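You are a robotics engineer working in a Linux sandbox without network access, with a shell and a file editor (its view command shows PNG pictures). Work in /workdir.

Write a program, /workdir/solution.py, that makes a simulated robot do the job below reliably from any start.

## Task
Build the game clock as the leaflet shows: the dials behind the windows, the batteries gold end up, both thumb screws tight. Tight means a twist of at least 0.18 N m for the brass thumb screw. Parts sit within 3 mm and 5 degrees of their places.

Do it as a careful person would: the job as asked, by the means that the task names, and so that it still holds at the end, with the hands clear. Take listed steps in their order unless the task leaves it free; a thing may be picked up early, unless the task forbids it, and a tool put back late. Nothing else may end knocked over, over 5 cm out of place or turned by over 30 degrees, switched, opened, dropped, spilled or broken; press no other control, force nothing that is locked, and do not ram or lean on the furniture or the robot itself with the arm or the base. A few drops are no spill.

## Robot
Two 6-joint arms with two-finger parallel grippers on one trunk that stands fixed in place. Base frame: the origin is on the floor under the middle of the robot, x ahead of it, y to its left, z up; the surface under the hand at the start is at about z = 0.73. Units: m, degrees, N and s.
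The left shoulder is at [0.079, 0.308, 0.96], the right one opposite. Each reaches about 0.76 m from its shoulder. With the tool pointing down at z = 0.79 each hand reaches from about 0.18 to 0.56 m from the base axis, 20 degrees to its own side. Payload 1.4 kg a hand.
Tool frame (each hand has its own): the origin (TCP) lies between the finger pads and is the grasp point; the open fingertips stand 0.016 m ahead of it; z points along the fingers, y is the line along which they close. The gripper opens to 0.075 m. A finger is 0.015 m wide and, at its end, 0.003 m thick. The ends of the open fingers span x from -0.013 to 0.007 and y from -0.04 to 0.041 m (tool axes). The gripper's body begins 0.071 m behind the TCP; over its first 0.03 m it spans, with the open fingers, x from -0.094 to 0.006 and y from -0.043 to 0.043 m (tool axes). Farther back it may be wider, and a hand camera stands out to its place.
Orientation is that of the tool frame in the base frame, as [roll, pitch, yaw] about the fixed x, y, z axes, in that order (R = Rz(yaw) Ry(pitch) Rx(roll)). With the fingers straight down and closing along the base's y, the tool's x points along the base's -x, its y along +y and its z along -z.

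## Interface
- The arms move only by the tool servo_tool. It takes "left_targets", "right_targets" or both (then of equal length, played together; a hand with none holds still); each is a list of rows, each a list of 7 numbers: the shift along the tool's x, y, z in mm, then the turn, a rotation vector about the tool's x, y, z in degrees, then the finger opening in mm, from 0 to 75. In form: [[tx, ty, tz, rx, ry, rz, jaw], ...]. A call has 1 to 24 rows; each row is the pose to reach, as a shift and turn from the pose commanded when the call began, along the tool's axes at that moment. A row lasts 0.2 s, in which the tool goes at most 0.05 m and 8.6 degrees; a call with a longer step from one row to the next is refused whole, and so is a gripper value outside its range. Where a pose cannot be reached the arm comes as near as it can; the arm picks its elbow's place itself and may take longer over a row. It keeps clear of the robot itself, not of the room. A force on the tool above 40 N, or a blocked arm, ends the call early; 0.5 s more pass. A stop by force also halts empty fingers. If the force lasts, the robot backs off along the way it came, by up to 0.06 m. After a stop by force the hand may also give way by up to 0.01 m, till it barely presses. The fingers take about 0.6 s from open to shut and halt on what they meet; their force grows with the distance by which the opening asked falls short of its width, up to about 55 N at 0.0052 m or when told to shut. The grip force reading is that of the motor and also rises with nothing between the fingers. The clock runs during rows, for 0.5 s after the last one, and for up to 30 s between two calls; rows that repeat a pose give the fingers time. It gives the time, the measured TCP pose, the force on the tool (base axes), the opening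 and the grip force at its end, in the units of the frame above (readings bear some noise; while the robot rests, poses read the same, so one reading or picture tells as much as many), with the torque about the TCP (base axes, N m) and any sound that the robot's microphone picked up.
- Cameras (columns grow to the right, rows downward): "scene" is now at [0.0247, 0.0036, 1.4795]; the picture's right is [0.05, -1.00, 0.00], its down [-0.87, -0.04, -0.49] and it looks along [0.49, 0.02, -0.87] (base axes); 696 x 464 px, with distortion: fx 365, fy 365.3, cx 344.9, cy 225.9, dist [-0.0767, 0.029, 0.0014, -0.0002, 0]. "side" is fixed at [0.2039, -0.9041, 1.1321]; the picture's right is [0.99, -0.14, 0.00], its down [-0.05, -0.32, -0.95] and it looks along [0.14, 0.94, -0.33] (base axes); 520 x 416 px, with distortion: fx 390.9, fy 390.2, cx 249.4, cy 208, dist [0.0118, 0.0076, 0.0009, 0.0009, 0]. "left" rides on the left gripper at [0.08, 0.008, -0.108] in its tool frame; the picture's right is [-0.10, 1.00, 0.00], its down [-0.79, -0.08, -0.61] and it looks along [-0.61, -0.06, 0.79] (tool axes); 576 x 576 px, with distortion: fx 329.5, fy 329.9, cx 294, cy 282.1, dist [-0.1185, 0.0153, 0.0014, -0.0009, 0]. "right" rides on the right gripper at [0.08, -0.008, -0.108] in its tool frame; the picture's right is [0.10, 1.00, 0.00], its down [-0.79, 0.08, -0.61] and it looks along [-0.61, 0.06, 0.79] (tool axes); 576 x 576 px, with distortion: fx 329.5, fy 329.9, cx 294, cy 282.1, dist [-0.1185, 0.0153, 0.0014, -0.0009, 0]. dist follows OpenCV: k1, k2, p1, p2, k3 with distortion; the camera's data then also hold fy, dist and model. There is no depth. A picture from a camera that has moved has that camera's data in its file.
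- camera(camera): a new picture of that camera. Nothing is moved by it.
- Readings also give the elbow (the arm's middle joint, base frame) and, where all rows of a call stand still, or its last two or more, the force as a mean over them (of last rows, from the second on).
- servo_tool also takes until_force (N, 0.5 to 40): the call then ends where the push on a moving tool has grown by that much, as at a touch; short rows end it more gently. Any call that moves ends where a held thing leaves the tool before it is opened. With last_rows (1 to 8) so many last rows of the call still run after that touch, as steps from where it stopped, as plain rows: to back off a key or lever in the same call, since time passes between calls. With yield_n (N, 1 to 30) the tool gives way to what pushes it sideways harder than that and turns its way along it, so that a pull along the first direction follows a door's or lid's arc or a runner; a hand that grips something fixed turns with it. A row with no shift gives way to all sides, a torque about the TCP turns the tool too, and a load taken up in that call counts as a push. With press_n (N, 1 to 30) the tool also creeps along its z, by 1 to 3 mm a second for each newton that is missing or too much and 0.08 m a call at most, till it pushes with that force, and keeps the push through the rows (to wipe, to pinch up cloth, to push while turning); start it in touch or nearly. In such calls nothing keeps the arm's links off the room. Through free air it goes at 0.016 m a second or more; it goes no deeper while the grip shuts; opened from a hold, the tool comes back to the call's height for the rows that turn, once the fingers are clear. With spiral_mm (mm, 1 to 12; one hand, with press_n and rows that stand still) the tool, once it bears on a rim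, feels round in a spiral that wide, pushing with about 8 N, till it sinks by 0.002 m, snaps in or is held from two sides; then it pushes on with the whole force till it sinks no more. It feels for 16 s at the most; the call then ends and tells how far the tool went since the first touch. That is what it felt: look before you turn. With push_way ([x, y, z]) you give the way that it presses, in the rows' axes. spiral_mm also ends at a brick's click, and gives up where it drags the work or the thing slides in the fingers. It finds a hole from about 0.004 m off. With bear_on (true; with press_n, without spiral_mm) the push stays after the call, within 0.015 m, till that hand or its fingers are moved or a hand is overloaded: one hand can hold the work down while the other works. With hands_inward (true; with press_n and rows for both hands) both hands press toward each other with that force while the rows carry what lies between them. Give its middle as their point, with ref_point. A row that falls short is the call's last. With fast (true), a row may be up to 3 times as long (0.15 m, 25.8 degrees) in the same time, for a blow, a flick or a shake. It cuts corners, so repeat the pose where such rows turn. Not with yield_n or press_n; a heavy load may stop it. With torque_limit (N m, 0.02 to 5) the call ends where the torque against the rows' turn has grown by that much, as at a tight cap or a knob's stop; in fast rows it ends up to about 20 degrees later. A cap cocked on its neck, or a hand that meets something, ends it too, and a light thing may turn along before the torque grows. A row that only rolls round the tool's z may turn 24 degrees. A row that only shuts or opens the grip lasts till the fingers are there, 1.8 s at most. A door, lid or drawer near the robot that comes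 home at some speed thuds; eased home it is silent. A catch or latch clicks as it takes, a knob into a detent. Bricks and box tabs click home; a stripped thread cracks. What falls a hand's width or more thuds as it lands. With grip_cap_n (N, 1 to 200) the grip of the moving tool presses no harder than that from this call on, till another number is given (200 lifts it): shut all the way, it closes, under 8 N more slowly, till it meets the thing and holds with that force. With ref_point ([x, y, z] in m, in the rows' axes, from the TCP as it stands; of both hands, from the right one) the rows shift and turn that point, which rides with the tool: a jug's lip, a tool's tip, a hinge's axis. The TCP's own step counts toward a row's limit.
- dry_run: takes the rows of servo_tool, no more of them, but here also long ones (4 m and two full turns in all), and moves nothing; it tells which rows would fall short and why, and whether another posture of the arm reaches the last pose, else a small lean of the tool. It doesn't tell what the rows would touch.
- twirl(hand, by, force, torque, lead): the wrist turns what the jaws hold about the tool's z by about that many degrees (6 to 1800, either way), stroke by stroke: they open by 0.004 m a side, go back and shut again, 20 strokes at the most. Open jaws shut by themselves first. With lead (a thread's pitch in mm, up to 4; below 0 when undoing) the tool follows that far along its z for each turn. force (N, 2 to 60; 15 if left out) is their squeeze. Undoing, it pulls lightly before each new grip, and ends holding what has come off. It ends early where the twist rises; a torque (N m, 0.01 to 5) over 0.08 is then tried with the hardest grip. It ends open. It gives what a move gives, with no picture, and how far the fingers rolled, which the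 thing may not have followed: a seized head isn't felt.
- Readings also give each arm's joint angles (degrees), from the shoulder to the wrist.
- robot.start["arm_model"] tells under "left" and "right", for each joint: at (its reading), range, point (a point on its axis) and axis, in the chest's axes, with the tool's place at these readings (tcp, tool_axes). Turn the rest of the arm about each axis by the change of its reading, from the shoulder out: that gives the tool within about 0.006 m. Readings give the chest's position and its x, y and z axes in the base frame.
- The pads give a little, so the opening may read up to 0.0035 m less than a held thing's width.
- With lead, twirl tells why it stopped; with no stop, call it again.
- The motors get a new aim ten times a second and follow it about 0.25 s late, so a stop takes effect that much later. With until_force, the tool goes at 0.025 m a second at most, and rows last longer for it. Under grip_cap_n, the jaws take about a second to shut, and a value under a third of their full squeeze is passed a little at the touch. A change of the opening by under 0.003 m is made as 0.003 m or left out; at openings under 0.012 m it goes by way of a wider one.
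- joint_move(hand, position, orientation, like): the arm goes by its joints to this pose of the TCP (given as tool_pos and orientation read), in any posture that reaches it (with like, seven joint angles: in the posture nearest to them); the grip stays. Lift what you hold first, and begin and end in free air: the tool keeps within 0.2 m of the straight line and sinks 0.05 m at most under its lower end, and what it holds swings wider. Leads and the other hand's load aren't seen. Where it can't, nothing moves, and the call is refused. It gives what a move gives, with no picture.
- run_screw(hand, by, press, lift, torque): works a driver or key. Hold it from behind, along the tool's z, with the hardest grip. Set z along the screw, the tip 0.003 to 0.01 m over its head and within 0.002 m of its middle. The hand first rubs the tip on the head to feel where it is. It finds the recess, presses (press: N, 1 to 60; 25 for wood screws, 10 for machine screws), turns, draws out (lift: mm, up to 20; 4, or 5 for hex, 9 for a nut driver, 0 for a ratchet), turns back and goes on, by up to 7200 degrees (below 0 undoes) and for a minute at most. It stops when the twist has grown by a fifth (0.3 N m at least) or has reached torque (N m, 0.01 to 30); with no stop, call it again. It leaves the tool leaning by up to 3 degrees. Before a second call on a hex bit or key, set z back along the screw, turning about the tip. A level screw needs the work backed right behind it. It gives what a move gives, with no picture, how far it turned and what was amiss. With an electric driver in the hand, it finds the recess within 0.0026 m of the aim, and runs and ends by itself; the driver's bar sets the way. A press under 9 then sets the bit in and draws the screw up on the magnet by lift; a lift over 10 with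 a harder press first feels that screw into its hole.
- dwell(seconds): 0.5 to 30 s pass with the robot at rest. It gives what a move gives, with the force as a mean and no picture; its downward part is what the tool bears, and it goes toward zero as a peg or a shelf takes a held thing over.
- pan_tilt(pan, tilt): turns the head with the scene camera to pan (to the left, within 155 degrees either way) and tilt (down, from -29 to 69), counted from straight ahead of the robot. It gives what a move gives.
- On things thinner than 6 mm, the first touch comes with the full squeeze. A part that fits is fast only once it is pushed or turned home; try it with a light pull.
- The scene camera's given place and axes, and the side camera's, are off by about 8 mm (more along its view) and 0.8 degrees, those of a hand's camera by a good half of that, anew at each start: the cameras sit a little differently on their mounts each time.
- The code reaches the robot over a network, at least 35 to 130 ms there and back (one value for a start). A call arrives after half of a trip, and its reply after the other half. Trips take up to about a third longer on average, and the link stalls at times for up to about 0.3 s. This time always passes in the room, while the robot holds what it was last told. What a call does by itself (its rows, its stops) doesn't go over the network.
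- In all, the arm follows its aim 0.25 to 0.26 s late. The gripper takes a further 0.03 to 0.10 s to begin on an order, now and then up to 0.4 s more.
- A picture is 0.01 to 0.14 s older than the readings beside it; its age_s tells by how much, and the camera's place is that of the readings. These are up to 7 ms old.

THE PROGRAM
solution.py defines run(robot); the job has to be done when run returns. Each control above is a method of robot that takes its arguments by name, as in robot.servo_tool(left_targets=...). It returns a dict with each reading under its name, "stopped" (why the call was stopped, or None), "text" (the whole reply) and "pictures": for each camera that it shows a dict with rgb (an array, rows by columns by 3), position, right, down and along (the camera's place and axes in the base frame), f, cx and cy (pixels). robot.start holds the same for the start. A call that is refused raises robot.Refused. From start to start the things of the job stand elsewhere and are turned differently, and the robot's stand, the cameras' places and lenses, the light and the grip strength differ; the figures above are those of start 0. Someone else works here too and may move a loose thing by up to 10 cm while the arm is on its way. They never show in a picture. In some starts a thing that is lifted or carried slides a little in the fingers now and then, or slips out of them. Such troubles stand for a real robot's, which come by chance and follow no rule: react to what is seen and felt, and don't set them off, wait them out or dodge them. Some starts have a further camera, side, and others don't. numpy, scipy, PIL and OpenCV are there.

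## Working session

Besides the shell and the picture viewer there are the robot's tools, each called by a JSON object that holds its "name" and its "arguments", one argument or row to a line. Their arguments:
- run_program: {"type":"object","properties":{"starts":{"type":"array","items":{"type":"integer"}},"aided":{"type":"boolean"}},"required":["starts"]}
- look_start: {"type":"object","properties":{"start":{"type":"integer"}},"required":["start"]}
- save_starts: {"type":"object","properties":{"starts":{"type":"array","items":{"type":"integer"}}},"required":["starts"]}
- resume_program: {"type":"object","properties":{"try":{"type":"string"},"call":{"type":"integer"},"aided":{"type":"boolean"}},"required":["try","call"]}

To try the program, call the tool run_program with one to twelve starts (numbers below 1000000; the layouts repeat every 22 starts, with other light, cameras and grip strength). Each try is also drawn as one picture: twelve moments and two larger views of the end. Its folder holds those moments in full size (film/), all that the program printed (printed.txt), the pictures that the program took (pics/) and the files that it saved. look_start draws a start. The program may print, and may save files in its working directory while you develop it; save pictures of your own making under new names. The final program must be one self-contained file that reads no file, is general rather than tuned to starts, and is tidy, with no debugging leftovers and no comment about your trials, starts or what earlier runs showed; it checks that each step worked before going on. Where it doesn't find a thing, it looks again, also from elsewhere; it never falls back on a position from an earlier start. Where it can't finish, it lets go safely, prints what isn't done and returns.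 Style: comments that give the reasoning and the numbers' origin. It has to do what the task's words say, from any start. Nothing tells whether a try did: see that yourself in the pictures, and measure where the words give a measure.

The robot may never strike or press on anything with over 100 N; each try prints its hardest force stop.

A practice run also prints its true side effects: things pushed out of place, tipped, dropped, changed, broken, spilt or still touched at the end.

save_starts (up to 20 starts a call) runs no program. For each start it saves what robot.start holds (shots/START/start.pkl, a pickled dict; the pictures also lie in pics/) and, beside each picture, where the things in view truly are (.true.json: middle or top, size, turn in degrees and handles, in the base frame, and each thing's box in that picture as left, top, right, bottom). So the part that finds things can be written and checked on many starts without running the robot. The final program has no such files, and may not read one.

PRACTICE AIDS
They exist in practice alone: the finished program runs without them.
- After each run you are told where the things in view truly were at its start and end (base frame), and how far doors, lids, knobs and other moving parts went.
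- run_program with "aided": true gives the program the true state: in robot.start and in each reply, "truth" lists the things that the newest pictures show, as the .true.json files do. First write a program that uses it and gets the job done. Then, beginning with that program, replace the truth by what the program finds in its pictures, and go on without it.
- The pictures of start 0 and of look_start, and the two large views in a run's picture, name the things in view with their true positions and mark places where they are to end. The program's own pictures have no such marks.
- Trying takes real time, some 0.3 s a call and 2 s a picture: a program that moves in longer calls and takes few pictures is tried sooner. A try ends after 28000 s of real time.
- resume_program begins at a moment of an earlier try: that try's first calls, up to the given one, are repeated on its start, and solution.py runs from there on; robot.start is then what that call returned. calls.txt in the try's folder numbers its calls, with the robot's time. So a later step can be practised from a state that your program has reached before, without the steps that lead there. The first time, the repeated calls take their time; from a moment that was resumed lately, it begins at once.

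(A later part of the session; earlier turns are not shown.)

```bash
cd /workdir; cat src/75_planning.py
```

```text
# ------------------------------------------------------------------------------- planning
# Costs are sums of small numbers, 1 for a mild drawback; what can't be done costs infinity.

RISE = 0.04  # how far the hand comes straight down on a part, and lifts it
STROKE_GAP = 10 * MM  # how much wider than a screw's head the fingers go back round it
STOPOVER = 4  # the cost of putting a part down to grip it anew
# The upright hand round the head of a screw that stands in the case, every 15 degrees of roll.
TWIRLS = pose(about(Z, np.arange(24) * 15 * DEG) @ FLANGE[:3, :3], 0.137 * Z)
# The hand with its fingertips at the origin: leaning every way by up to 40 degrees, at every roll.
SHOVES = np.array([pose(about(Z, way) @ about(Y, lean) @ about(Z, roll) @ FLANGE[:3, :3]) @ pose(p=-16 * MM * Z)
                   for way, lean, roll in grid(range(0, 360, 45), (0, 12, 26, 40), range(0, 360, 30)) * DEG])


def cheapest(costs):
    return np.unravel_index(np.argmin(costs), costs.shape)


class Move:
    """One carrying of a thing: the hand, its grip, and the thing's poses as they suit that grip.

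    end: the number of the goal that it goes to, or None for a stopover.
    """

    def __init__(self, hand, grips, grip, start, goal, end):
        self.hand, self.grip, self.start, self.goal, self.end = hand, grip, start, goal, end
        self.tool, self.width = grips.tool[grip], grips.width[grip]
        self.approach, self.opening = grips.approach[grip], grips.opening[grip]


class Planner:
    """Chooses hands, grips and places. Its tables of costs run over (pose, hand, grip)."""

    def __init__(self, world, hands):
        self.world, self.hands = world, hands
        self.grips = {kind: Grips(kind) for kind in PINCHES}
        self.seats = seats(self.grips)

    def strain(self, tools, low=0, high=RISE):
        """The cost of each hand's posture (last axis) on the straight way up from tool poses."""
        ends = np.array([shifted(tools, np.multiply.outer(rise, Z)) for rise in (low, high)])
        costs = []
        for hand in self.hands:
            q = solve(hand.arm.base, ends) - hand.arm.errors[0]
            spare = room(q).min(0)
            cost = 1.5 * np.clip(1 - spare / (20 * DEG), 0, 1) ** 2
            cost += np.clip(np.abs(q[0, ..., 4]) / (40 * DEG) - 1, 0, 2)
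            costs.append(np.where(spare > 4 * DEG, cost, np.inf))
        # The wrist has to stay off the slab that the arms stand on.
        wrist = apply(ends[0], inv(FLANGE)[:3, 3])
        slab = np.where((wrist[..., 0] < 0.21) & (wrist[..., 2] < 0.96), np.inf, 0)
        return np.stack(costs, -1) + slab[..., None]

    def stances(self, tools, width, scene, low=0, high=RISE, cost=0, usable=workable):
        """The costs of tools (pose, grip) that are open so wide, among the things of a scene."""
        low, width, cost = (np.broadcast_to(a, tools.shape[:2]) for a in (low, width, cost))
        cost = cost + 3 * np.abs(tools[..., 2, 1])
        costs = np.full((*tools.shape[:2], 2), np.inf)
        some = usable(tools) & np.isfinite(cost)
        costs[some] = cost[some, None] + self.strain(tools[some], low[some], high)
        for hand, table in zip(self.hands, np.moveaxis(costs, -1, 0)):
            for share in (0, 0.5, 1):
                some = np.isfinite(table)
                if some.any():
                    rise = low[some] + share * (high - low[some])
                    q = hand.arm.angles(shifted(tools[some], np.outer(rise, Z)))
                    clear = hand.clearance(q, width[some], scene=scene, cap=0.012, alone=True)
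                    table[some] += np.where(clear > 3 * MM, 0.7 * (1 - clear / 0.012) ** 2, np.inf)
        return np.swapaxes(costs, 1, 2)

    def picks(self, thing, T, ghosts=(), gone=()):
        """The poses that are like T, and the costs of the grips on a thing that lies so.

        ghosts: (shape, pose) of what will be there by then. gone: things that will not.
        """
        world, grips, poses = self.world, self.grips[thing.kind], alike(thing.kind, T)
        tools = poses[:, None] @ grips.approach
        # A grip that has failed twice is given up, if the thing can be shoved instead.
        tried = sum(norm((tools - failure) * (1, 1, 1, 10)).sum(-1) < 0.8 for failure in thing.failures)
        cost = np.where((tried > 1) & (thing.kind not in ("case", "pane")), np.inf, 3.0 * tried)
        inside = [(t.shape, T @ t.local) for t in world.children(thing)]
        costs = self.stances(tools, grips.opening, world.obstacles(thing, *gone) + inside + list(ghosts), cost=cost)
        if thing.kind == "pane" and thing.parent:
            # The holder needs room to turn with the pane.
            v, g = np.nonzero(np.isfinite(costs).any(1) & (grips.opening > grips.width + WIDE + MM))
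            turned = tools[v, g] @ inv(poses[v] @ grips.tool[g]) @ thing.parent.pose()
            points = self.outline("pane holder", turned)
            scene = world.obstacles(thing.parent, *gone) + list(ghosts)
            tight = nearest(points, np.zeros(points.shape[1]), scene, 0.01) < 3 * MM
            costs[v[tight], :, g[tight]] += 20
        return poses, costs

    def holding(self, thing):
        """The same for a thing that is in a hand: only the grip that it has is possible."""
        grips = self.grips[thing.kind]
        off = gap(inv(thing.local), grips.tool)
        costs = np.full((1, 2, len(off)), np.inf)
        costs[0, self.world.arms.index(thing.parent),
              np.argmin(norm(off[:, :3]) + 0.05 * norm(off[:, 3:]) + 1e-4 * grips.cost)] = 0
        return thing.pose()[None], costs

    def puts(self, thing, seat, T):
        """The same for a seat, with the case at pose T."""
        grips, poses = self.grips[seat.kind], T @ seat.poses
        scene = self.world.obstacles(self.world.case, thing)
        costs = self.stances(poses[:, None] @ grips.tool, grips.width + NARROW, scene,
                             seat.drop, seat.over, seat.cost)
        for move in seat.failures:
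            costs[:, self.hands.index(move.hand), move.grip] += 0.7
            costs[move.end, self.hands.index(move.hand)] += 0.7
        return poses, costs

    def places(self, yaws):
        """Poses on a 2 cm grid on the table, where it is known and within reach."""
        ground, every = self.world.ground, np.s_[::2, ::2]
        fine = (ground.inside > 0.02) & (ground.apart > 0) & (ground.reach < 0.56) & (ground.reach > 0.18)
        spots = pose(p=ground.points.reshape(*ground.SIZE, 3)[every][fine[every]])
        return (spots[:, None] @ pose(about(Z, np.arange(yaws) * 2 * np.pi / yaws))).reshape(-1, 4, 4)

    def outline(self, kind, poses):
        """Points about 10 mm apart along the edges of the box round a kind, and along its floor."""
        shape = SHAPES[kind]
        ticks = [np.linspace(a, b, int((b - a) / 0.012) + 2) for a, b in zip(shape.low, shape.high)]
        edges = [grid(*[t if j == k else t[[0, -1]] for j, t in enumerate(ticks)]) for k in range(3)]
        return apply(poses, np.vstack(edges + [grid(ticks[0], shape.middle[1:2], shape.low[2:])]))

    def elbow_room(self, kind, poses, scene, cap):
        """How far a kind at these poses stays from other things, the unknown and the table's edge."""
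        ground, points = self.world.ground, self.outline(kind, poses)
        known = np.minimum(ground.at(ground.inside, points) + 0.01, ground.at(ground.apart, points) + 0.02)
        return np.minimum(known.min(1), nearest(points, np.zeros(points.shape[1]), scene, cap))

    def stopovers(self, thing, scene):
        """Poses on the table in which a thing could be left: the poses, rough costs of the
        grips there, and a fee for each."""
        kind, grips, found = thing.kind, self.grips[thing.kind], []
        for n, rest in enumerate(RESTING[kind]):
            upright = kind in ROUND and abs(rest[2, 2]) > 0.99
            places = self.world.rng.permutation(self.places(1 if upright else 12))[:1500]
            free = self.elbow_room(kind, places @ rest, scene, 0.05)
            order = np.argsort(-free, kind="stable")[:120 if n else 400]
            order = order[free[order] > 0.015]
            tools = alike(kind, rest)[:, None] @ grips.tool
            some = workable(tools)
            widths = np.broadcast_to(grips.opening, some.shape)[some]
            some[some] = (apply(tools[some], hand_points(widths))[..., 2] - HAND_RADII).min(1) > 0
            costs = np.full((len(grips.tool), len(order), 2), np.inf)
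            np.minimum.at(costs, np.nonzero(some)[1], self.strain(places[order] @ tools[some][:, None]))
            found.append((places[order] @ rest, np.moveaxis(costs, 0, -1),
                          STOPOVER + (n > 0) + 30 * (0.05 - free[order])))
        return map(np.concatenate, zip(*found))

    def plan(self, thing, goals, puts, ghosts=(), aside=False):
        """The cost of bringing a thing to one of the goals, and the next Move on that way.

        aside: that move has to be to a stopover, clear of the ghosts (things still to come).
        """
        grips = self.grips[thing.kind]
        starts, picks = self.holding(thing) if thing.root() else self.picks(thing, thing.pose())
        take, onward = picks.min(0) + grips.cost, puts.min(0)

        def move(goals, puts, final):
            end, h, g = cheapest(take + puts)
            return Move(self.hands[h], grips, g, starts[picks[:, h, g].argmin()], goals[end], end if final else None)

        best = np.inf if aside else (take + onward).min(), move(goals, puts, True)
        # The pane could not be taken up again from the table.
        if best[0] < STOPOVER + 2 or thing.kind == "pane" and not aside:
            return best
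        poses, rough, fees = self.stopovers(thing, self.world.obstacles(thing) + list(ghosts))
        if not len(poses):
            return best
        # What the rest of the way costs with each grip, and from each stopover.
        for _ in range(3):
            rest = fees + (rough + grips.cost + onward).min((1, 2))
            onward = np.minimum(onward, (rough + rest[:, None, None]).min(0))
        total = (take + rough).min((1, 2)) + rest
        for i in np.argsort(total)[:12]:
            if total[i] < best[0] - 0.5:
                stops, there = self.picks(thing, poses[i], ghosts)
                cost = (take + there).min() + fees[i] + (there + grips.cost + onward).min()
                if cost < best[0]:
                    best = cost, move(stops, there, False)
        return best

    def topple(self, thing):
        """The like for a rocker on its side, which no grip can lay flat. It is let go leaning
        50 degrees, and falls by itself from 33 degrees on."""
        grips, scene = self.grips["rocker"], self.world.obstacles(thing)
        starts, picks = self.holding(thing) if thing.root() else self.picks(thing, thing.pose())
        take = picks.min(0) + grips.cost
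        places = self.world.rng.permutation(self.places(12))[:1500]
        places = places[np.argsort(-self.elbow_room("rocker", places, scene, 0.06), kind="stable")[:60]]
        goals = np.concatenate([alike("rocker", T @ shifted(resting("rocker", (40, 0)), 4 * MM * Z)) for T in places])
        costs = take + self.stances(goals[:, None] @ grips.tool, grips.width + NARROW, scene, 3 * MM,
                                    cost=take.min(0), usable=lambda tools: tools[..., 2, 2] < -0.5)
        end, h, g = cheapest(costs)
        return costs.min(), Move(self.hands[h], grips, g, starts[picks[:, h, g].argmin()], goals[end], None)

    def stuck(self, thing, gone=()):
        """Whether a part lies so that no grip can get at it. The pane can't be helped then."""
        return not (thing.root() or thing.kind == "pane" or
                    np.isfinite(self.picks(thing, thing.pose(), gone=gone)[1]).any())

    def shove(self, thing, gone=()):
        """How shut fingertips best push a stuck part out into the open, by 3, 6 or 9 cm: the
        hand and the tool's first and last pose. None if there is no way."""
        T, middle, scene = thing.pose(), thing.middle(), self.world.obstacles(thing)
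        body, best = apply(T, thing.shape.body), (np.inf, None)
        for way in about(Z, np.arange(24) * 15 * DEG) @ X:
            # The tips come down 12 mm behind the part, to 4.5 mm above what it lies on.
            tip = np.r_[middle[:2], body[:, 2].min() + 4.5 * MM] + way * ((body - middle) @ way).min()
            tools = shifted(SHOVES, (tip + np.outer(np.arange(-12, 90, 10) * MM, way))[:, None])
            costs = self.stances(tools[:1], 0, self.world.obstacles(), cost=2 + 2 * SHOVES[:, 2, 2])[0]
            path = shifted(T, np.outer(np.arange(10) * 0.01, way))
            free = self.elbow_room(thing.kind, path, scene, 0.03)
            for n in (3, 6, 9):
                if costs.min() > best[0] or np.isinf(costs.min()) or free[:n + 1].min() < min(free[0], 5 * MM) - 2 * MM:
                    break
                there = self.stances(tools[n - 1:n + 2], 0, scene, cost=np.where(np.isinf(costs.min(0)), np.inf, 0))
                costs = np.maximum(costs, there.max(0))
                take = (self.picks(thing, path[n], gone=gone)[1] + self.grips[thing.kind].cost).min()
                total = costs.min() + min(take, 10) + 100 * (0.03 - free[n]) + 0.1 * n
                if total < best[0]:
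                    h, g = cheapest(costs)
                    best = total, (self.hands[h], tools[0, g], tools[n + 1, g])
        return best[1]

    def twirls(self, sites, seat):
        """The cost of turning a screw with the case at these sites, as (site, roll, hand); the
        wrist needs 30 degrees to either side of that roll."""
        costs = self.strain(sites[:, None] @ pose(p=seat.local[:3, 3] * (1, 1, 0)) @ TWIRLS, -0.01, 0.03)
        return np.max([np.roll(costs, k, 1) for k in range(-2, 3)], 0)

    def stroke(self, screw):
        """The best way to turn a screw that stands in the case: the hand, its grip, and the
        screw's poses (in the case) from the beginning of a stroke to its end."""
        grips, case = self.grips["screw"], self.world.case
        poses = pose(about(Z, -np.arange(24) * 15 * DEG), screw.local[:3, 3])
        costs = self.stances(case.pose() @ poses[:, None] @ grips.tool, grips.width + STROKE_GAP,
                             self.world.obstacles(screw), -3 * MM, 0.025, 3 * grips.cost)
        costs += (angle_between(grips.tool[:, :3, 2], -Z) / (20 * DEG)) ** 2
        # From 30 to 150 degrees a stroke; short strokes take long.
        lengths = range(3, 12)
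        runs = np.array([np.mean([np.roll(costs, -k, 0) for k in range(n)], 0) + 10 / (n - 1) for n in lengths])
        n, first, h, g = cheapest(runs)
        if not np.isfinite(runs.min()):
            raise Trouble("no hand can get at a screw to turn it", case)
        return self.hands[h], grips.tool[g], np.roll(poses, -first, 0)[:lengths[n]]

    def site(self, case, todo, loose):
        """Where the case is best put for the seats still to do, of which the first must be
        possible there. Returns that pose and the loose parts in the way; None if it stays."""
        world, ground = self.world, self.world.ground
        sites = np.concatenate([case.pose()[None], self.places(24)])
        cost = sum(np.minimum(self.twirls(sites, seat).min((1, 2)), 12) for seat in self.seats[-2:])
        order = np.r_[0, 1 + np.argsort(cost[1:] + world.rng.uniform(0, 6, len(sites) - 1))[:4000]]
        sites, cost = sites[order], cost[order]
        fixed = world.obstacles(case, *[t for t in loose if t.kind != "pane"])
        fee = np.where(self.elbow_room("case", sites, fixed, 0.02) > 0.012, 2.0, np.inf)
        points = self.outline("case", sites)
        cost += 20 * np.maximum(0.1 - ground.at(ground.free, points).min(1), 0)
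        # A part close beside the case is hard to get at, and one closer still has to go first.
        apart = np.array([nearest(points, np.zeros(points.shape[1]), [(t.shape, t.pose())], 0.15) for t in loose])
        fee += np.where(apart < 0.02, STOPOVER + 1, np.maximum(1.5 - 25 * apart, 0)).sum(0)
        fee[0] = 0
        order = np.r_[0, 1 + np.argsort((cost + fee)[1:] + world.rng.uniform(0, 4, len(sites) - 1))[:250]]
        sites, cost, apart = sites[order], (cost + fee)[order], apart[:, order]

        order = [seat.kind for seat in todo]

        def take(thing, ghosts=(), gone=()):
            return (self.picks(thing, thing.pose(), ghosts, gone)[1].min(0) + self.grips[thing.kind].cost).T

        def in_turn(thing, ghosts=()):
            """The costs of a part's grips once the parts before it are gone."""
            before = [t for t in loose if t.kind in order[:order.index(thing.kind)]]
            return take(thing, ghosts, [case] + before)

        def way(there, takes, detour, g=slice(None)):
            return np.minimum((there + takes[g]).min((-1, -2)), there.min((-1, -2)) + takes.min() + detour)

        def effort(takes, sites=slice(None)):
            total = 0
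            for n, (seat, g, there) in enumerate(works):
                ways = [way(there[sites], takes[t], np.inf if t.kind == "pane" else STOPOVER + 3, g)
                        for t in takes if t.kind == seat.kind]
                # What can't be done here takes another move of the case, but not once that is shut.
                total += np.minimum(np.mean(ways or [0], 0), 1000 if not n else 14 if seat in self.seats[:7] else 40)
            return total

        works = []
        for seat in todo:
            some = np.arange(len(seat.poses)) % (1 + (seat.kind in ROUND)) == 0
            v, g = np.nonzero(np.isfinite(seat.cost) & some[:, None])
            tools = sites[:, None] @ seat.poses[v] @ self.grips[seat.kind].tool[g]
            works.append((seat, g, self.strain(tools, seat.drop[v, g], seat.over) + seat.cost[v, g, None]))
        takes = {thing: in_turn(thing) for thing in loose if thing.kind in order}
        cost[1:] += way(self.strain(sites[1:, None] @ self.grips["case"].tool), take(case), STOPOVER + 3)
        # The best few are checked with the case standing there, in the way of the fingers.
        best, hopes = (np.inf, 0, []), cost + effort(takes)
        for i in np.argsort(hopes)[:10]:
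            if hopes[i] >= best[0]:
                break
            near = {t: d[i] for t, d in zip(loose, apart) if d[i] < 0.15 and t in takes}
            # The case may come to stand 8 mm nearer to a part than planned.
            ghosts = {t: shifted(sites[i], 8 * MM * bool(i) * unit((t.middle() - sites[i, :3, 3]) * (1, 1, 0)))
                      for t in near}
            barred = {t: in_turn(t, [(case.shape, ghosts[t])]) for t in near}
            blockers = [t for t in near if i and (near[t] < 0.02 or barred[t].min() > take(t).min() + STOPOVER + 1)]
            total = cost[i] + effort(takes | {t: barred[t] for t in near if t not in blockers}, i)
            total += sum(take(t).min() + (STOPOVER + 1) * (near[t] >= 0.02) for t in blockers)
            if total < best[0]:
                best = total, i, blockers
        self.dev = best[0], hopes.min(), hopes[0]  # DEV
        return (sites[best[1]], best[2]) if best[1] else None
```

```bash
cd /workdir; ls runs/036_start115 | head -80; ls runs/036_start115/pics | wc -l; cat dev/vw.py | head -60; cat src/50_world.py
```

```text
c1003.pkl
c1019.pkl
c161.pkl
c216.pkl
c229.pkl
c242.pkl
c256.pkl
c263.pkl
c272.pkl
c291.pkl
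c315.pkl
c340.pkl
c356.pkl
c383.pkl
c417.pkl
c448.pkl
c451.pkl
c525.pkl
c599.pkl
c609.pkl
c617.pkl
c625.pkl
c651.pkl
c656.pkl
c680.pkl
c685.pkl
c714.pkl
c732.pkl
c737.pkl
c763.pkl
c769.pkl
c793.pkl
c800.pkl
c819.pkl
c827.pkl
c835.pkl
c856.pkl
c867.pkl
c874.pkl
c882.pkl
c896.pkl
c910.pkl
c924.pkl
c937.pkl
c951.pkl
c964.pkl
c977.pkl
c990.pkl
calls.txt
film
film.png
log.txt
pics
printed.txt
rec.pkl
solution.py
514
"""vw.py run idx... : re-digests logged looks from their snapshots. idx may be n or n:x0,y0,size (crop)"""
from rr import *
def looks(run): return [x for x in load(run) if x[0]=='look']
def redo(x,log=True):
    w=World.__new__(World);w.arms,w.things,P,w.pictures,w.case,w.sought=pickle.loads(x[4]);arms,things=w.arms,w.things
    for t in things: t.shape=SHAPES[t.kind]
    w.P=np.zeros((72+240,)*2);w.P[:len(P),:len(P)]=P;w.ground=Ground(arms);w.rng=np.random.default_rng(0);w.excused=[];w.ground.inside+=1;w.astray=set(os.environ.get('ASTRAY','').split(','))
    if log: w.note=lambda arm,view,k,f,tag:f and print('     %s %s sc %.2f sup %.2f ag %.2f sp %.2f sh %.2f st %.1f/%.1f'%(k,tag,f.score,f.support,f.agree,f.spill,f.share,*f.dev),f.motion/np.repeat((MM,DEG),3))
    a=w.arms[x[1]=='right'];p=pic(x[2]);return w,a,w.digest(a,p),p
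def tile(ims,n=3):
    ims=ims+[0*ims[0]]*(-len(ims)%n) if len(ims)>n else ims
    return np.vstack([np.hstack(ims[i:i+n]) for i in range(0,len(ims),n)])
if __name__=='__main__':
    L=looks(sys.argv[1]);print(len(L),'looks');ims=[];raw='raw' in sys.argv;quiet='q' in sys.argv
    for s in sys.argv[2:]:
        if s in('raw','q'): continue
        i,*c=s.split(':');print('look',i);w,a,v,p=redo(L[int(i)],not quiet)
        x0,y0,n=map(int,c[0].split(',')) if c else (0,0,576);k=576/n
        im=cv2.resize(bright(p['rgb'],v.exposure),None,fx=k,fy=k,interpolation=cv2.INTER_CUBIC) if raw else draw(w,a,v,p['rgb'],k)
        ims.append(cv2.resize(im[int(y0*k):int(y0*k)+(576 if c else 480),int(x0*k):int(x0*k)+576],(576,576 if c else 480)))
    save('a',tile(ims))
# ---------------------------------------------------------------------------------- world

class Thing:
    """A part or a holder. Its pose counts from its parent: the base, an arm's tool or a thing."""

    def __init__(self, kind, slot, local):
        self.kind, self.shape, self.slots = kind, SHAPES[kind], slice(slot, slot + 6)
        self.local, self.parent = local, None
        self.belief = 0  # grows with each sighting, falls when it is missed in plain view
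        self.facing = 0  # evidence that it is not turned end for end
        self.seen = -1  # the number of the last picture that showed it
        self.hidden = False  # the last picture could not tell
        self.play = None  # how it may have slid in the fingers or stuck above its seat (covariance)
        self.failures = []  # poses of the tool in which it could not be gripped

    def pose(self):
        if self.parent is None:
            return self.local
        return (self.parent.tool() if isinstance(self.parent, Arm) else self.parent.pose()) @ self.local

    def place(self, parent, T):
        self.parent, self.local, self.play = parent, np.eye(4), None
        self.local = inv(self.pose()) @ T

    def root(self):
        """The arm that carries it, by itself or on something else; None if it stands."""
        return self.parent.root() if isinstance(self.parent, Thing) else self.parent

    def middle(self):
        return apply(self.pose(), self.shape.middle)


class Fit:
    """A shape fitted to a picture, with its pose in the camera; see View.align and View.check."""

    def __init__(self, *results):
        self.motion, self.matrix, self.vector, self.support, self.marks = results[:5]
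        self.agree, self.spill, self.share = results[5:]
        self.pose, self.score, self.end_on = None, None, False


# Scores of fits run up to 1: one that needs no second thought, one that will do for a new
# thing, and one that will do for a thing where it was expected.
SURE, FRESH, GOOD = 0.8, 0.72, 0.62
UNIQUE = ("case", "closed case", "top", "pane holder")


class World:
    """All that is known: a Kalman filter over the arms' errors and the things' poses."""
    ROOM = 40  # things, with some to spare for false ones

    def __init__(self, start):
        self.arms = [Arm("left", 0, start), Arm("right", 36, start)]
        self.things, self.pictures = [], 0
        self.case = None  # the one that is built on, once that is settled
        self.sought = set(SHAPES) - {"closed case"}  # the kinds that may lie on the table
        self.astray = set()  # the kinds that are missed, and may have fallen anywhere
        self.excused = []  # things that were just missed in a picture, but then found in their place
        self.P = np.diag(np.r_[Arm.DOUBT, Arm.DOUBT, np.zeros(6 * self.ROOM)] ** 2)
        self.ground, self.rng = Ground(self.arms), np.random.default_rng(0)

    # -- the filter

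    def sway(self, owner, camera=False):
        """The motion of a tool, a camera or a thing, in base axes, for each error."""
        M = np.zeros((6, len(self.P)))
        if isinstance(owner, Arm):
            M[:, owner.slots] = owner.sway(camera)
        elif owner is not None:
            M = self.sway(owner.parent)
            M[:, owner.slots] += adjoint(owner.pose())
        return M

    def update(self, H, matrix, vector):
        """Takes in information (matrix, vector) on the motion H @ errors."""
        PH = self.P @ H.T
        gain = PH @ np.linalg.inv(np.eye(len(H)) + matrix @ H @ PH)
        change = gain @ vector
        self.P -= gain @ matrix @ PH.T
        self.P = (self.P + self.P.T) / 2
        for arm in self.arms:
            arm.errors += change[arm.slots].reshape(6, 6)
        for thing in self.things:
            thing.local = thing.local @ nudge(change[thing.slots])

    def moved(self, arm, travel):
        """Forgets an arm's drift after so much joint travel; it holds for about 30 degrees."""
        keep = np.exp(-travel / (30 * DEG))
        drift = np.arange(18, 24) + arm.slots.start
        arm.errors[3] *= keep
        self.P[drift] *= keep
        self.P[:, drift] *= keep
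        self.P[drift, drift] += (1 - keep ** 2) * Arm.DOUBT[18:24] ** 2

    def doubt(self, thing, covariance, frame=None):
        """A covariance of motions in this frame, or about a thing's middle, in the thing's axes."""
        A = adjoint(inv(thing.pose()) @ (pose(p=thing.middle()) if frame is None else frame))
        return A @ covariance @ A.T

    def unsettle(self, thing, covariance, frame=None):
        self.P[thing.slots, thing.slots] += self.doubt(thing, covariance, frame)

    def attach(self, thing, parent):
        """Gives a thing a new parent where it is, and carries the errors over."""
        T = thing.pose()
        H = adjoint(inv(T)) @ (self.sway(thing) - self.sway(parent))
        self.P[thing.slots] = H @ self.P
        self.P[:, thing.slots] = self.P @ H.T
        thing.place(parent, T)

    def reset(self, thing, T, covariance, parent=None, frame=None):
        """Starts a thing's estimate anew at pose T."""
        thing.place(parent, T)
        self.P[thing.slots] = self.P[:, thing.slots] = 0
        self.unsettle(thing, covariance, frame)

    def add(self, kind, T, covariance, parent=None):
        used = {thing.slots.start for thing in self.things}
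        thing = Thing(kind, min(set(range(72, len(self.P), 6)) - used), T)
        self.things.append(thing)
        self.reset(thing, T, covariance, parent)
        return thing

    def forget(self, thing):
        for child in self.children(thing):
            self.forget(child)
        self.things.remove(thing)

    def children(self, parent):
        return [thing for thing in self.things if thing.parent is parent]

    def named(self, *kinds):
        return sorted((t for t in self.things if t.kind in kinds), key=lambda t: -t.belief)

    def obstacles(self, *without):
        """(shape, pose) of everything that is not in a hand."""
        return [(t.shape, t.pose()) for t in self.things if t.root() not in without + tuple(self.arms)
                and t not in without and t.parent not in without]

    # -- pictures

    def scene(self, arm, without=None):
        """What can hide something from an arm's camera, in that camera's axes."""
        back = inv(arm.camera())
        return [(t.shape, back @ t.pose()) for t in self.things if t is not without and t.kind != "pane"]

    def other_arm(self, arm):
        """The pixels that the other arm covers in this arm's picture."""
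        other = next(a for a in self.arms if a is not arm)
        frames = other.frames()
        centres, radii = arm_spheres(frames)
        seen = apply(inv(arm.camera()), np.vstack([apply(frames[-1], hand_points(other.width)), centres]))
        mask, pixels = np.zeros(arm.lens.size[::-1], np.uint8), arm.lens.project(seen)
        sizes = (np.r_[HAND_RADII, radii] + 3 * MM) * arm.lens.f[0] / np.maximum(seen[:, 2], 0.02)
        for pixel, size in zip(pixels[seen[:, 2] > 0.02], sizes[seen[:, 2] > 0.02]):
            cv2.circle(mask, pixel.round().astype(int).tolist(), int(size) + 1, 1, -1)
        return mask > 0

    def gauge(self, arm, view):
        """Finds the camera's place on its mount from the fingertips, when table is behind them."""
        T = inv(arm.eye())
        if sum(abs(width - arm.width) < 0.02 for width in arm.gauged) >= 2 or self.children(arm):
            return
        pixels = arm.lens.project(apply(T, arm.finger_marks(T)[0]))
        behind = lookup(view.colours, pixels[:, None] + grid((-20, 0, 20), (-25, -10)))
        if np.mean(behind == COLOURS.index("table")) < 0.65 or \
                np.mean(np.isin(behind, (COLOURS.index("table"), COLOURS.index("dark")))) < 0.97:
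            return
        H = adjoint(inv(arm.tool())) @ (self.sway(arm) - self.sway(arm, True))
        found = view.align(arm.finger_marks, T, H @ self.P @ H.T + spread(0.05, 0.02), self.rng)
        if found and found[3] > 0.8:
            self.update(H, *found[1:3])
            arm.gauged.append(arm.width)

    def trial(self, arm, view, shape, T, prior, others, certain=False):
        """Fits a shape near pose T (base frame) to a picture. None if the picture can't tell.

        Unless it is certain what the thing is, more of its colour beside it speaks against it.
        If it is certain, a close view of a corner is as good as a far view of most of it.
        """
        T = inv(arm.camera()) @ T
        found = view.align(lambda at: view.marks(shape, at, others), T, prior, self.rng)
        if found is None:
            return None
        fit = Fit(*found, *view.check(shape, T @ nudge(found[0]), others))
        fit.pose = T @ nudge(fit.motion)
        if (rim := shape.end_rim(inv(fit.pose)[:3, 3])) is not None:
            # A rim by itself tells in which direction it lies (to 0.7 px), and no more.
            way = rim - inv(fit.pose)[:3, 3]
            H = adjoint(inv(pose(swing(Z, way), rim)))[:2] * arm.lens.f[0] / (0.7 * norm(way))
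            fit.matrix, fit.vector, fit.end_on = H.T @ H, H.T @ H @ fit.motion, True
        fit.share = max(fit.share, min(fit.marks / 200, 0.7) * (certain and shape.radius > 0.1))
        fit.score = fit.support - 2 * max(fit.spill - 0.02, 0) * (not certain) - max(0.55 - fit.agree, 0)
        fit.score -= max(fit.motion @ np.linalg.solve(prior, fit.motion) - 20, 0) / 40
        here, there = self.stems(arm, view, shape, arm.camera() @ fit.pose)
        fit.dev = here, there  # DEV
        fit.score += 0.15 * here - 0.4 * max(there - here, 0)
        return fit

    def stems(self, arm, view, shape, T):
        """How plainly a lying part's stem shows where it should, and on the head's other side."""
        if not level_stem(shape, T):
            return 0, 0
        return [view.stem(shape, inv(arm.camera()) @ way) for way in (T, end_for_end(shape, T))]

    def relation(self, arm, thing):
        """The motion of a thing against an arm's camera, in its own axes, for each error."""
        return adjoint(inv(thing.pose())) @ (self.sway(thing) - self.sway(arm, True))

    def sight(self, arm, view, thing, extra=0):
        H = self.relation(arm, thing)
        fit = self.trial(arm, view, thing.shape, thing.pose(), H @ self.P @ H.T + spread(0.05, 0.02) + extra,
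                         self.scene(arm, thing), thing.parent is not None or thing is self.case or thing.belief > 2)
        self.note(arm, view, thing.kind, fit, "old")  # DEV
        return fit

    def second_sight(self, arm, view, thing):
        """Seeks a thing that fits badly farther off, as far as its play goes."""
        fit = self.sight(arm, view, thing)
        if fit and fit.score <= SURE and thing.play is not None:
            wider = self.sight(arm, view, thing, thing.play)
            if wider and wider.share > 0.3 and wider.score > max(fit.score + 0.1, GOOD):
                self.P[thing.slots, thing.slots] += thing.play
                return wider
        return fit

    def accept(self, arm, thing, fit):
        """Takes in a fit's edges, unless they contradict what has been learnt since it began."""
        H, now = self.relation(arm, thing), gap(thing.pose(), arm.camera() @ fit.pose)
        vector = fit.vector + fit.matrix @ (now - fit.motion)
        prior = H @ self.P @ H.T + spread(0.05, 0.02)
        motion = np.linalg.solve(fit.matrix + np.linalg.inv(prior), vector)
        if motion @ np.linalg.solve(prior, motion) + (motion - now) @ fit.matrix @ (motion - now) > 40:
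            return False
        self.update(H, fit.matrix, vector)
        thing.seen, thing.belief = self.pictures, min(thing.belief + 1, 4)
        return True

    def turn_over(self, arm, view, case):
        """The case fits its outline either way round; its windows and wells tell which is right."""
        others = self.scene(arm, case)
        for sign, turned in ((1, np.eye(4)), (-1, HALF_TURN)):
            T = inv(arm.camera()) @ case.pose() @ turned
            points, across, step, plain = view.marks(case.shape, T, others)
            x, y, z = points.T / MM
            # The windows' rims, and the wells and the edge of the block that they are in.
            own = (y < -36.5) | (np.abs(z - 74) < 0.5) & (y > 5) & (y < 28) & (np.abs(x) > 12)
            if own.any():
                pixels, normals, _ = view.slopes(T, points[own], across[own])
                strength = view.crossings(pixels, normals, step[own], plain[own], 1.5)[1].max(1)
                case.facing += sign * np.sum(strength - 0.25) / 20
        if case.facing < 0:
            case.facing *= -1
            self.flip(case)

    def slacks(self, kind, T, view, blob):
        """The doubts about a new thing's pose, each with its handicap. It lies flat on the
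        table, or else it leans or stands on another thing that it touches."""
        tilt = 2 if kind == "screw" else 0.3 if kind in ROUND else 0.1
        yield 0, spread((30, 30, 0.15 + tilt / 5), (tilt, tilt, 10))
        points = apply(T, SHAPES[kind].body)
        beside = lookup(view.labels, blob[::len(blob) // 300 + 1, None] + grid((-4, 4), (-4, 4)))
        if kind in PINCHES and kind != "case" and (np.mean(beside == COLOURS.index("pine")) > 0.03 or any(
                t.shape.distance(apply(inv(t.pose()), points)).min() < 3 * MM
                for t in self.children(None) if t.kind != kind and t.shape.radius > 0.04)):
            yield 0.12, spread((30, 30, 6), (12, 12, 10))

    def unexplained(self, arm, view, margin=3):
        """A picture's labels without the things that are known to be there."""
        labels = view.labels.copy()
        for thing in self.things:
            if thing.kind != "pane" and (thing.seen == self.pictures or thing.root() or thing.hidden):
                labels[view.outline(thing.shape, inv(arm.camera()) @ thing.pose(), margin)] = UNSEEN
        return labels

    def blobs(self, arm, labels, colour, level=0.03):
        """The pixels of each patch of a colour that has a part's size at this level above the table."""
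        mask = cv2.morphologyEx((labels == COLOURS.index(colour)).astype(np.uint8), cv2.MORPH_OPEN, np.ones((2, 2)))
        count, blobs, boxes, _ = cv2.connectedComponentsWithStats(mask)
        for i in 1 + np.argsort(-boxes[1:count, 4])[:10]:
            left, top, width, height, area = boxes[i]
            window = np.s_[max(top - 6, 0):top + height + 6, max(left - 6, 0):left + width + 6]
            inside = (blobs[window] == i).astype(np.uint8)
            rim = labels[window][cv2.dilate(inside, np.ones((11, 11))) > cv2.dilate(inside, np.ones((5, 5)))]
            # Pictures of the parts on the leaflet have white all round; a tab has its movement.
            ground = np.isin(rim, [COLOURS.index(c) for c in ("table", "dark")[:1 + (colour == "red")]])
            blob = np.argwhere(inside)[:, ::-1] + (window[1].start, window[0].start)
            way = arm.camera()[:3, :3] @ arm.lens.rays(blob.mean(0))[0]
            depth = (TABLE + level - arm.camera()[2, 3]) / min(way[2], -1e-3)
            size = area * (depth / arm.lens.f[0] / MM) ** 2
            if area >= 14 and ground.mean() > 0.12 and depth * norm(way) < 0.75 and \
                    SIZES[colour][0] < size < SIZES[colour][1]:
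                yield blob

    def discover(self, arm, view, colour, doubtful):
        """Tries the kinds that this colour stands for on each blob that nothing explains.

        doubtful: the fits of known things that were only fair; a new guess has to beat them.
        """
        kinds = [kind for kind in SIGNS[colour] if kind in self.sought]
        labels = self.unexplained(arm, view)
        for blob in self.blobs(arm, labels, colour) if kinds else ():
            if np.mean(lookup(labels, blob) == UNSEEN) > 0.5:
                continue
            # The usual way of lying comes first, unless another fits clearly better.
            guesses = sorted(((score * (0.85 if n else 1), T, kind, n)
                              for kind in kinds for n, rest in enumerate(RESTING[kind])
                              for score, T in view.guess(kind, rest, colour, blob, labels, arm.camera(), self.rng)),
                             key=lambda guess: -guess[0])
            best = None
            for score, T, kind, lie in guesses[:4]:
                if score < max(0.3 * len(blob), 0.7 * guesses[0][0]):
                    break
                shape = SHAPES[kind]
                if np.diff(self.stems(arm, view, shape, T)) > 0.5:
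                    T = end_for_end(shape, T)
                rivals = [t for t in self.children(None) if t.seen < self.pictures and t.kind in SIGNS[colour]
                          and norm(t.middle() - apply(T, shape.middle)) < 0.025 + 0.3 * shape.radius
                          and (t is not self.case or t.kind == kind)]
                others = [(t.shape, inv(arm.camera()) @ t.pose()) for t in self.things
                          if t.kind != "pane" and t not in rivals and t.parent not in rivals]
                for handicap, slack in self.slacks(kind, T, view, blob):
                    fit = self.trial(arm, view, shape, T, self.pinned(arm, shape, T, slack), others)
                    self.note(arm, view, kind, fit, f"new{lie} {handicap}")  # DEV
                    if fit and fit.share > (0.75 if colour == "pine" else 0.4) and \
                            not self.collides(shape, arm.camera() @ fit.pose):
                        fit.score -= handicap + 0.08 * (lie > 0) + 0.3 * max(0.9 - fit.share, 0)
                        fit.score -= 0.2 * (fit.end_on and bool(rivals))
                        if best is None or fit.score > best[0].score:
                            best = fit, kind, T, slack, rivals
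            if best and best[0].score > max([FRESH] + [doubtful[t].score + 0.05 for t in best[4] if t in doubtful]):
                thing = self.admit(arm, *best)
                labels[view.outline(thing.shape, inv(arm.camera()) @ thing.pose(), 3)] = UNSEEN

    def discover_stray(self, arm, view, kind):
        """Seeks a fallen part in any pose, on or against anything: wherever its colours show
        in the picture, but not in a drawing of all that is known."""
        shape, scene, camera = SHAPES[kind], self.scene(arm), arm.camera()
        ticks = [np.arange(1, n, 3) for n in arm.lens.size[::-1]]
        rays = arm.lens.rays(grid(*ticks)[:, ::-1])
        depth, drawn, _ = cast(scene, rays)
        depth = np.minimum(depth, (camera[2, 3] - TABLE) / np.maximum(-rays @ camera[2, :3], 1e-3))
        depth, drawn = (a.reshape(len(ticks[0]), -1).repeat(3, 0).repeat(3, 1) for a in (depth, drawn))
        own = np.flatnonzero(AGREE[np.unique(shape.tint)].max(0) > 0.5)
        labels = np.where((drawn > 0) & ~np.isin(view.labels, [*own, UNSEEN]), np.uint8(0), view.labels)
        for label in own:
            expected = (AGREE[drawn, label] > 0.5) | ~AGREE.any(1)[drawn]
            labels[(labels == label) & (cv2.dilate(expected.astype(np.uint8), np.ones((9, 9))) > 0)] = UNSEEN
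        colour, slack = next(c for c in SIGNS if kind in SIGNS[c]), spread(4, 12)
        for blob in list(self.blobs(arm, labels, colour, 0.07))[:3]:
            fits = []
            poses = camera @ view.tumble(kind, colour, blob, labels, depth, self.rng)
            for T in poses[self.ground.at(self.ground.inside, apply(poses, shape.middle)) >= 0]:
                fit = self.trial(arm, view, shape, T, self.pinned(arm, shape, T, slack), scene)
                self.note(arm, view, kind, fit, "stray")  # DEV
                if fit and fit.share > 0.6 and fit.score > FRESH and not fit.end_on and \
                        not self.collides(shape, camera @ fit.pose):
                    fits.append((fit, kind, T, slack, []))
            if fits:
                self.admit(arm, *max(fits, key=lambda found: found[0].score))
                return

    def pinned(self, arm, shape, T, slack):
        """The doubt about a guess, in its own axes: its blob fixes it across the line of sight."""
        middle, slots = apply(T, shape.middle), np.s_[arm.slots, arm.slots]
        A, H = adjoint(inv(T) @ pose(p=middle)), adjoint(inv(T)) @ arm.sway(True)
        sideways = adjoint(inv(pose(swing(Z, middle - arm.camera()[:3, 3]), middle)) @ T)[:2]
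        sideways /= 2 * MM + 0.04 * shape.radius
        return np.linalg.inv(np.linalg.inv(A @ slack @ A.T + H @ self.P[slots] @ H.T) + sideways.T @ sideways)

    def collides(self, shape, T):
        inner = apply(T, shape.skin - shape.normal * 3 * MM)
        return any(np.mean(t.shape.distance(apply(inv(t.pose()), inner)) < 0) > 0.15
                   for t in self.things if t.seen == self.pictures)

    def admit(self, arm, fit, kind, T, slack, rivals):
        """Takes in a new sighting. If that kind is missed near by, it is the same thing, moved."""
        gone = [t for t in self.children(None) if t.seen < self.pictures and t.kind == kind and
                (kind in UNIQUE or not t.hidden) and norm(t.middle() - apply(T, SHAPES[kind].middle)) < 0.13]
        thing = next((t for t in rivals + gone if t.kind == kind), None)
        if thing is None:
            if len(self.things) > self.ROOM - 3:
                self.forget(min(self.children(None), key=lambda t: t.belief))
            thing = self.add(kind, T, slack)
            if kind == "pane holder" and "pane" in self.sought:
                # The pane stands 15 mm deep in the slot, which leaves it a little play.
                self.add("pane", shifted(T, 5 * MM * Z), spread((0.6, 0.6, 0.1), (0.8, 0.8, 0.2)), thing)
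        else:
            backward = T[:3, 0] @ thing.pose()[:3, 0] < 0
            self.reset(thing, T, slack)
        self.accept(arm, thing, fit)
        if thing in rivals + gone and backward and kind in UNIQUE:
            self.flip(thing)
        for rival in rivals:
            if rival is not thing:
                self.forget(rival)
        return thing

    def flip(self, thing):
        """Turns a thing's estimate end for end."""
        A = adjoint(HALF_TURN)
        thing.local = thing.local @ HALF_TURN
        self.P[thing.slots] = A @ self.P[thing.slots]
        self.P[:, thing.slots] = self.P[:, thing.slots] @ A.T

    def digest(self, arm, picture):
        """Takes in a picture of an arm's camera, made where the arm now stands."""
        self.pictures += 1
        view = View(picture, arm.lens)
        self.gauge(arm, view)
        view.hide(arm.mask(arm.width, 3 if arm.gauged else 18) | self.other_arm(arm))
        if self.case and not self.case.root():
            # The work on the case pushes it about.
            self.case.play = self.doubt(self.case, spread((6, 6, 0), (0, 0, 3)))
        # What shows whole and plainly fixes the camera first; the rest is then sought closely.
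        doubtful = {}
        for first in (True, False):
            for thing in sorted(self.things, key=lambda t: (t.kind == "pane", -t.shape.radius)):
                if thing.seen < self.pictures and (first or thing in doubtful):
                    fit = self.sight(arm, view, thing) if first else self.second_sight(arm, view, thing)
                    thing.hidden = fit is None or fit.share < 0.5
                    if fit:
                        # The case is not left in doubt, as the parts in it are sought from it.
                        plain = fit.share > (0.75 if first else 0.15) and fit.score > SURE
                        plain |= not first and thing is self.case and fit.share > 0.4 and fit.score > GOOD
                        if not (plain and self.accept(arm, thing, fit)):
                            doubtful[thing] = fit
        for colour in SIGNS:
            self.discover(arm, view, colour, doubtful)
        for kind in sorted(self.astray & self.sought):
            self.discover_stray(arm, view, kind)
        for thing, fit in doubtful.items():
            if thing in self.things and thing.seen < self.pictures:
                if fit.share > 0.4 and fit.score > GOOD:
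                    self.accept(arm, thing, fit)
                elif fit.share > 0.6 and fit.agree < 0.2 and fit.support < 0.65 and thing not in self.excused and (
                        not isinstance(thing.parent, Thing) or thing.parent.seen == self.pictures):
                    thing.belief = max(thing.belief - 2, 0)
        for thing in self.named("case"):
            if thing.seen == self.pictures and not self.children(thing):
                self.turn_over(arm, view, thing)
        for thing in self.children(None):
            if thing.belief <= 0 and thing is not self.case:
                self.forget(thing)
        self.ground.record(self.unexplained(arm, view, 5), arm.lens, arm.camera(),
                           [t for t in self.children(None) if t.seen == self.pictures])
        return view

    def note(self, *a):  # DEV
        pass  # DEV
```

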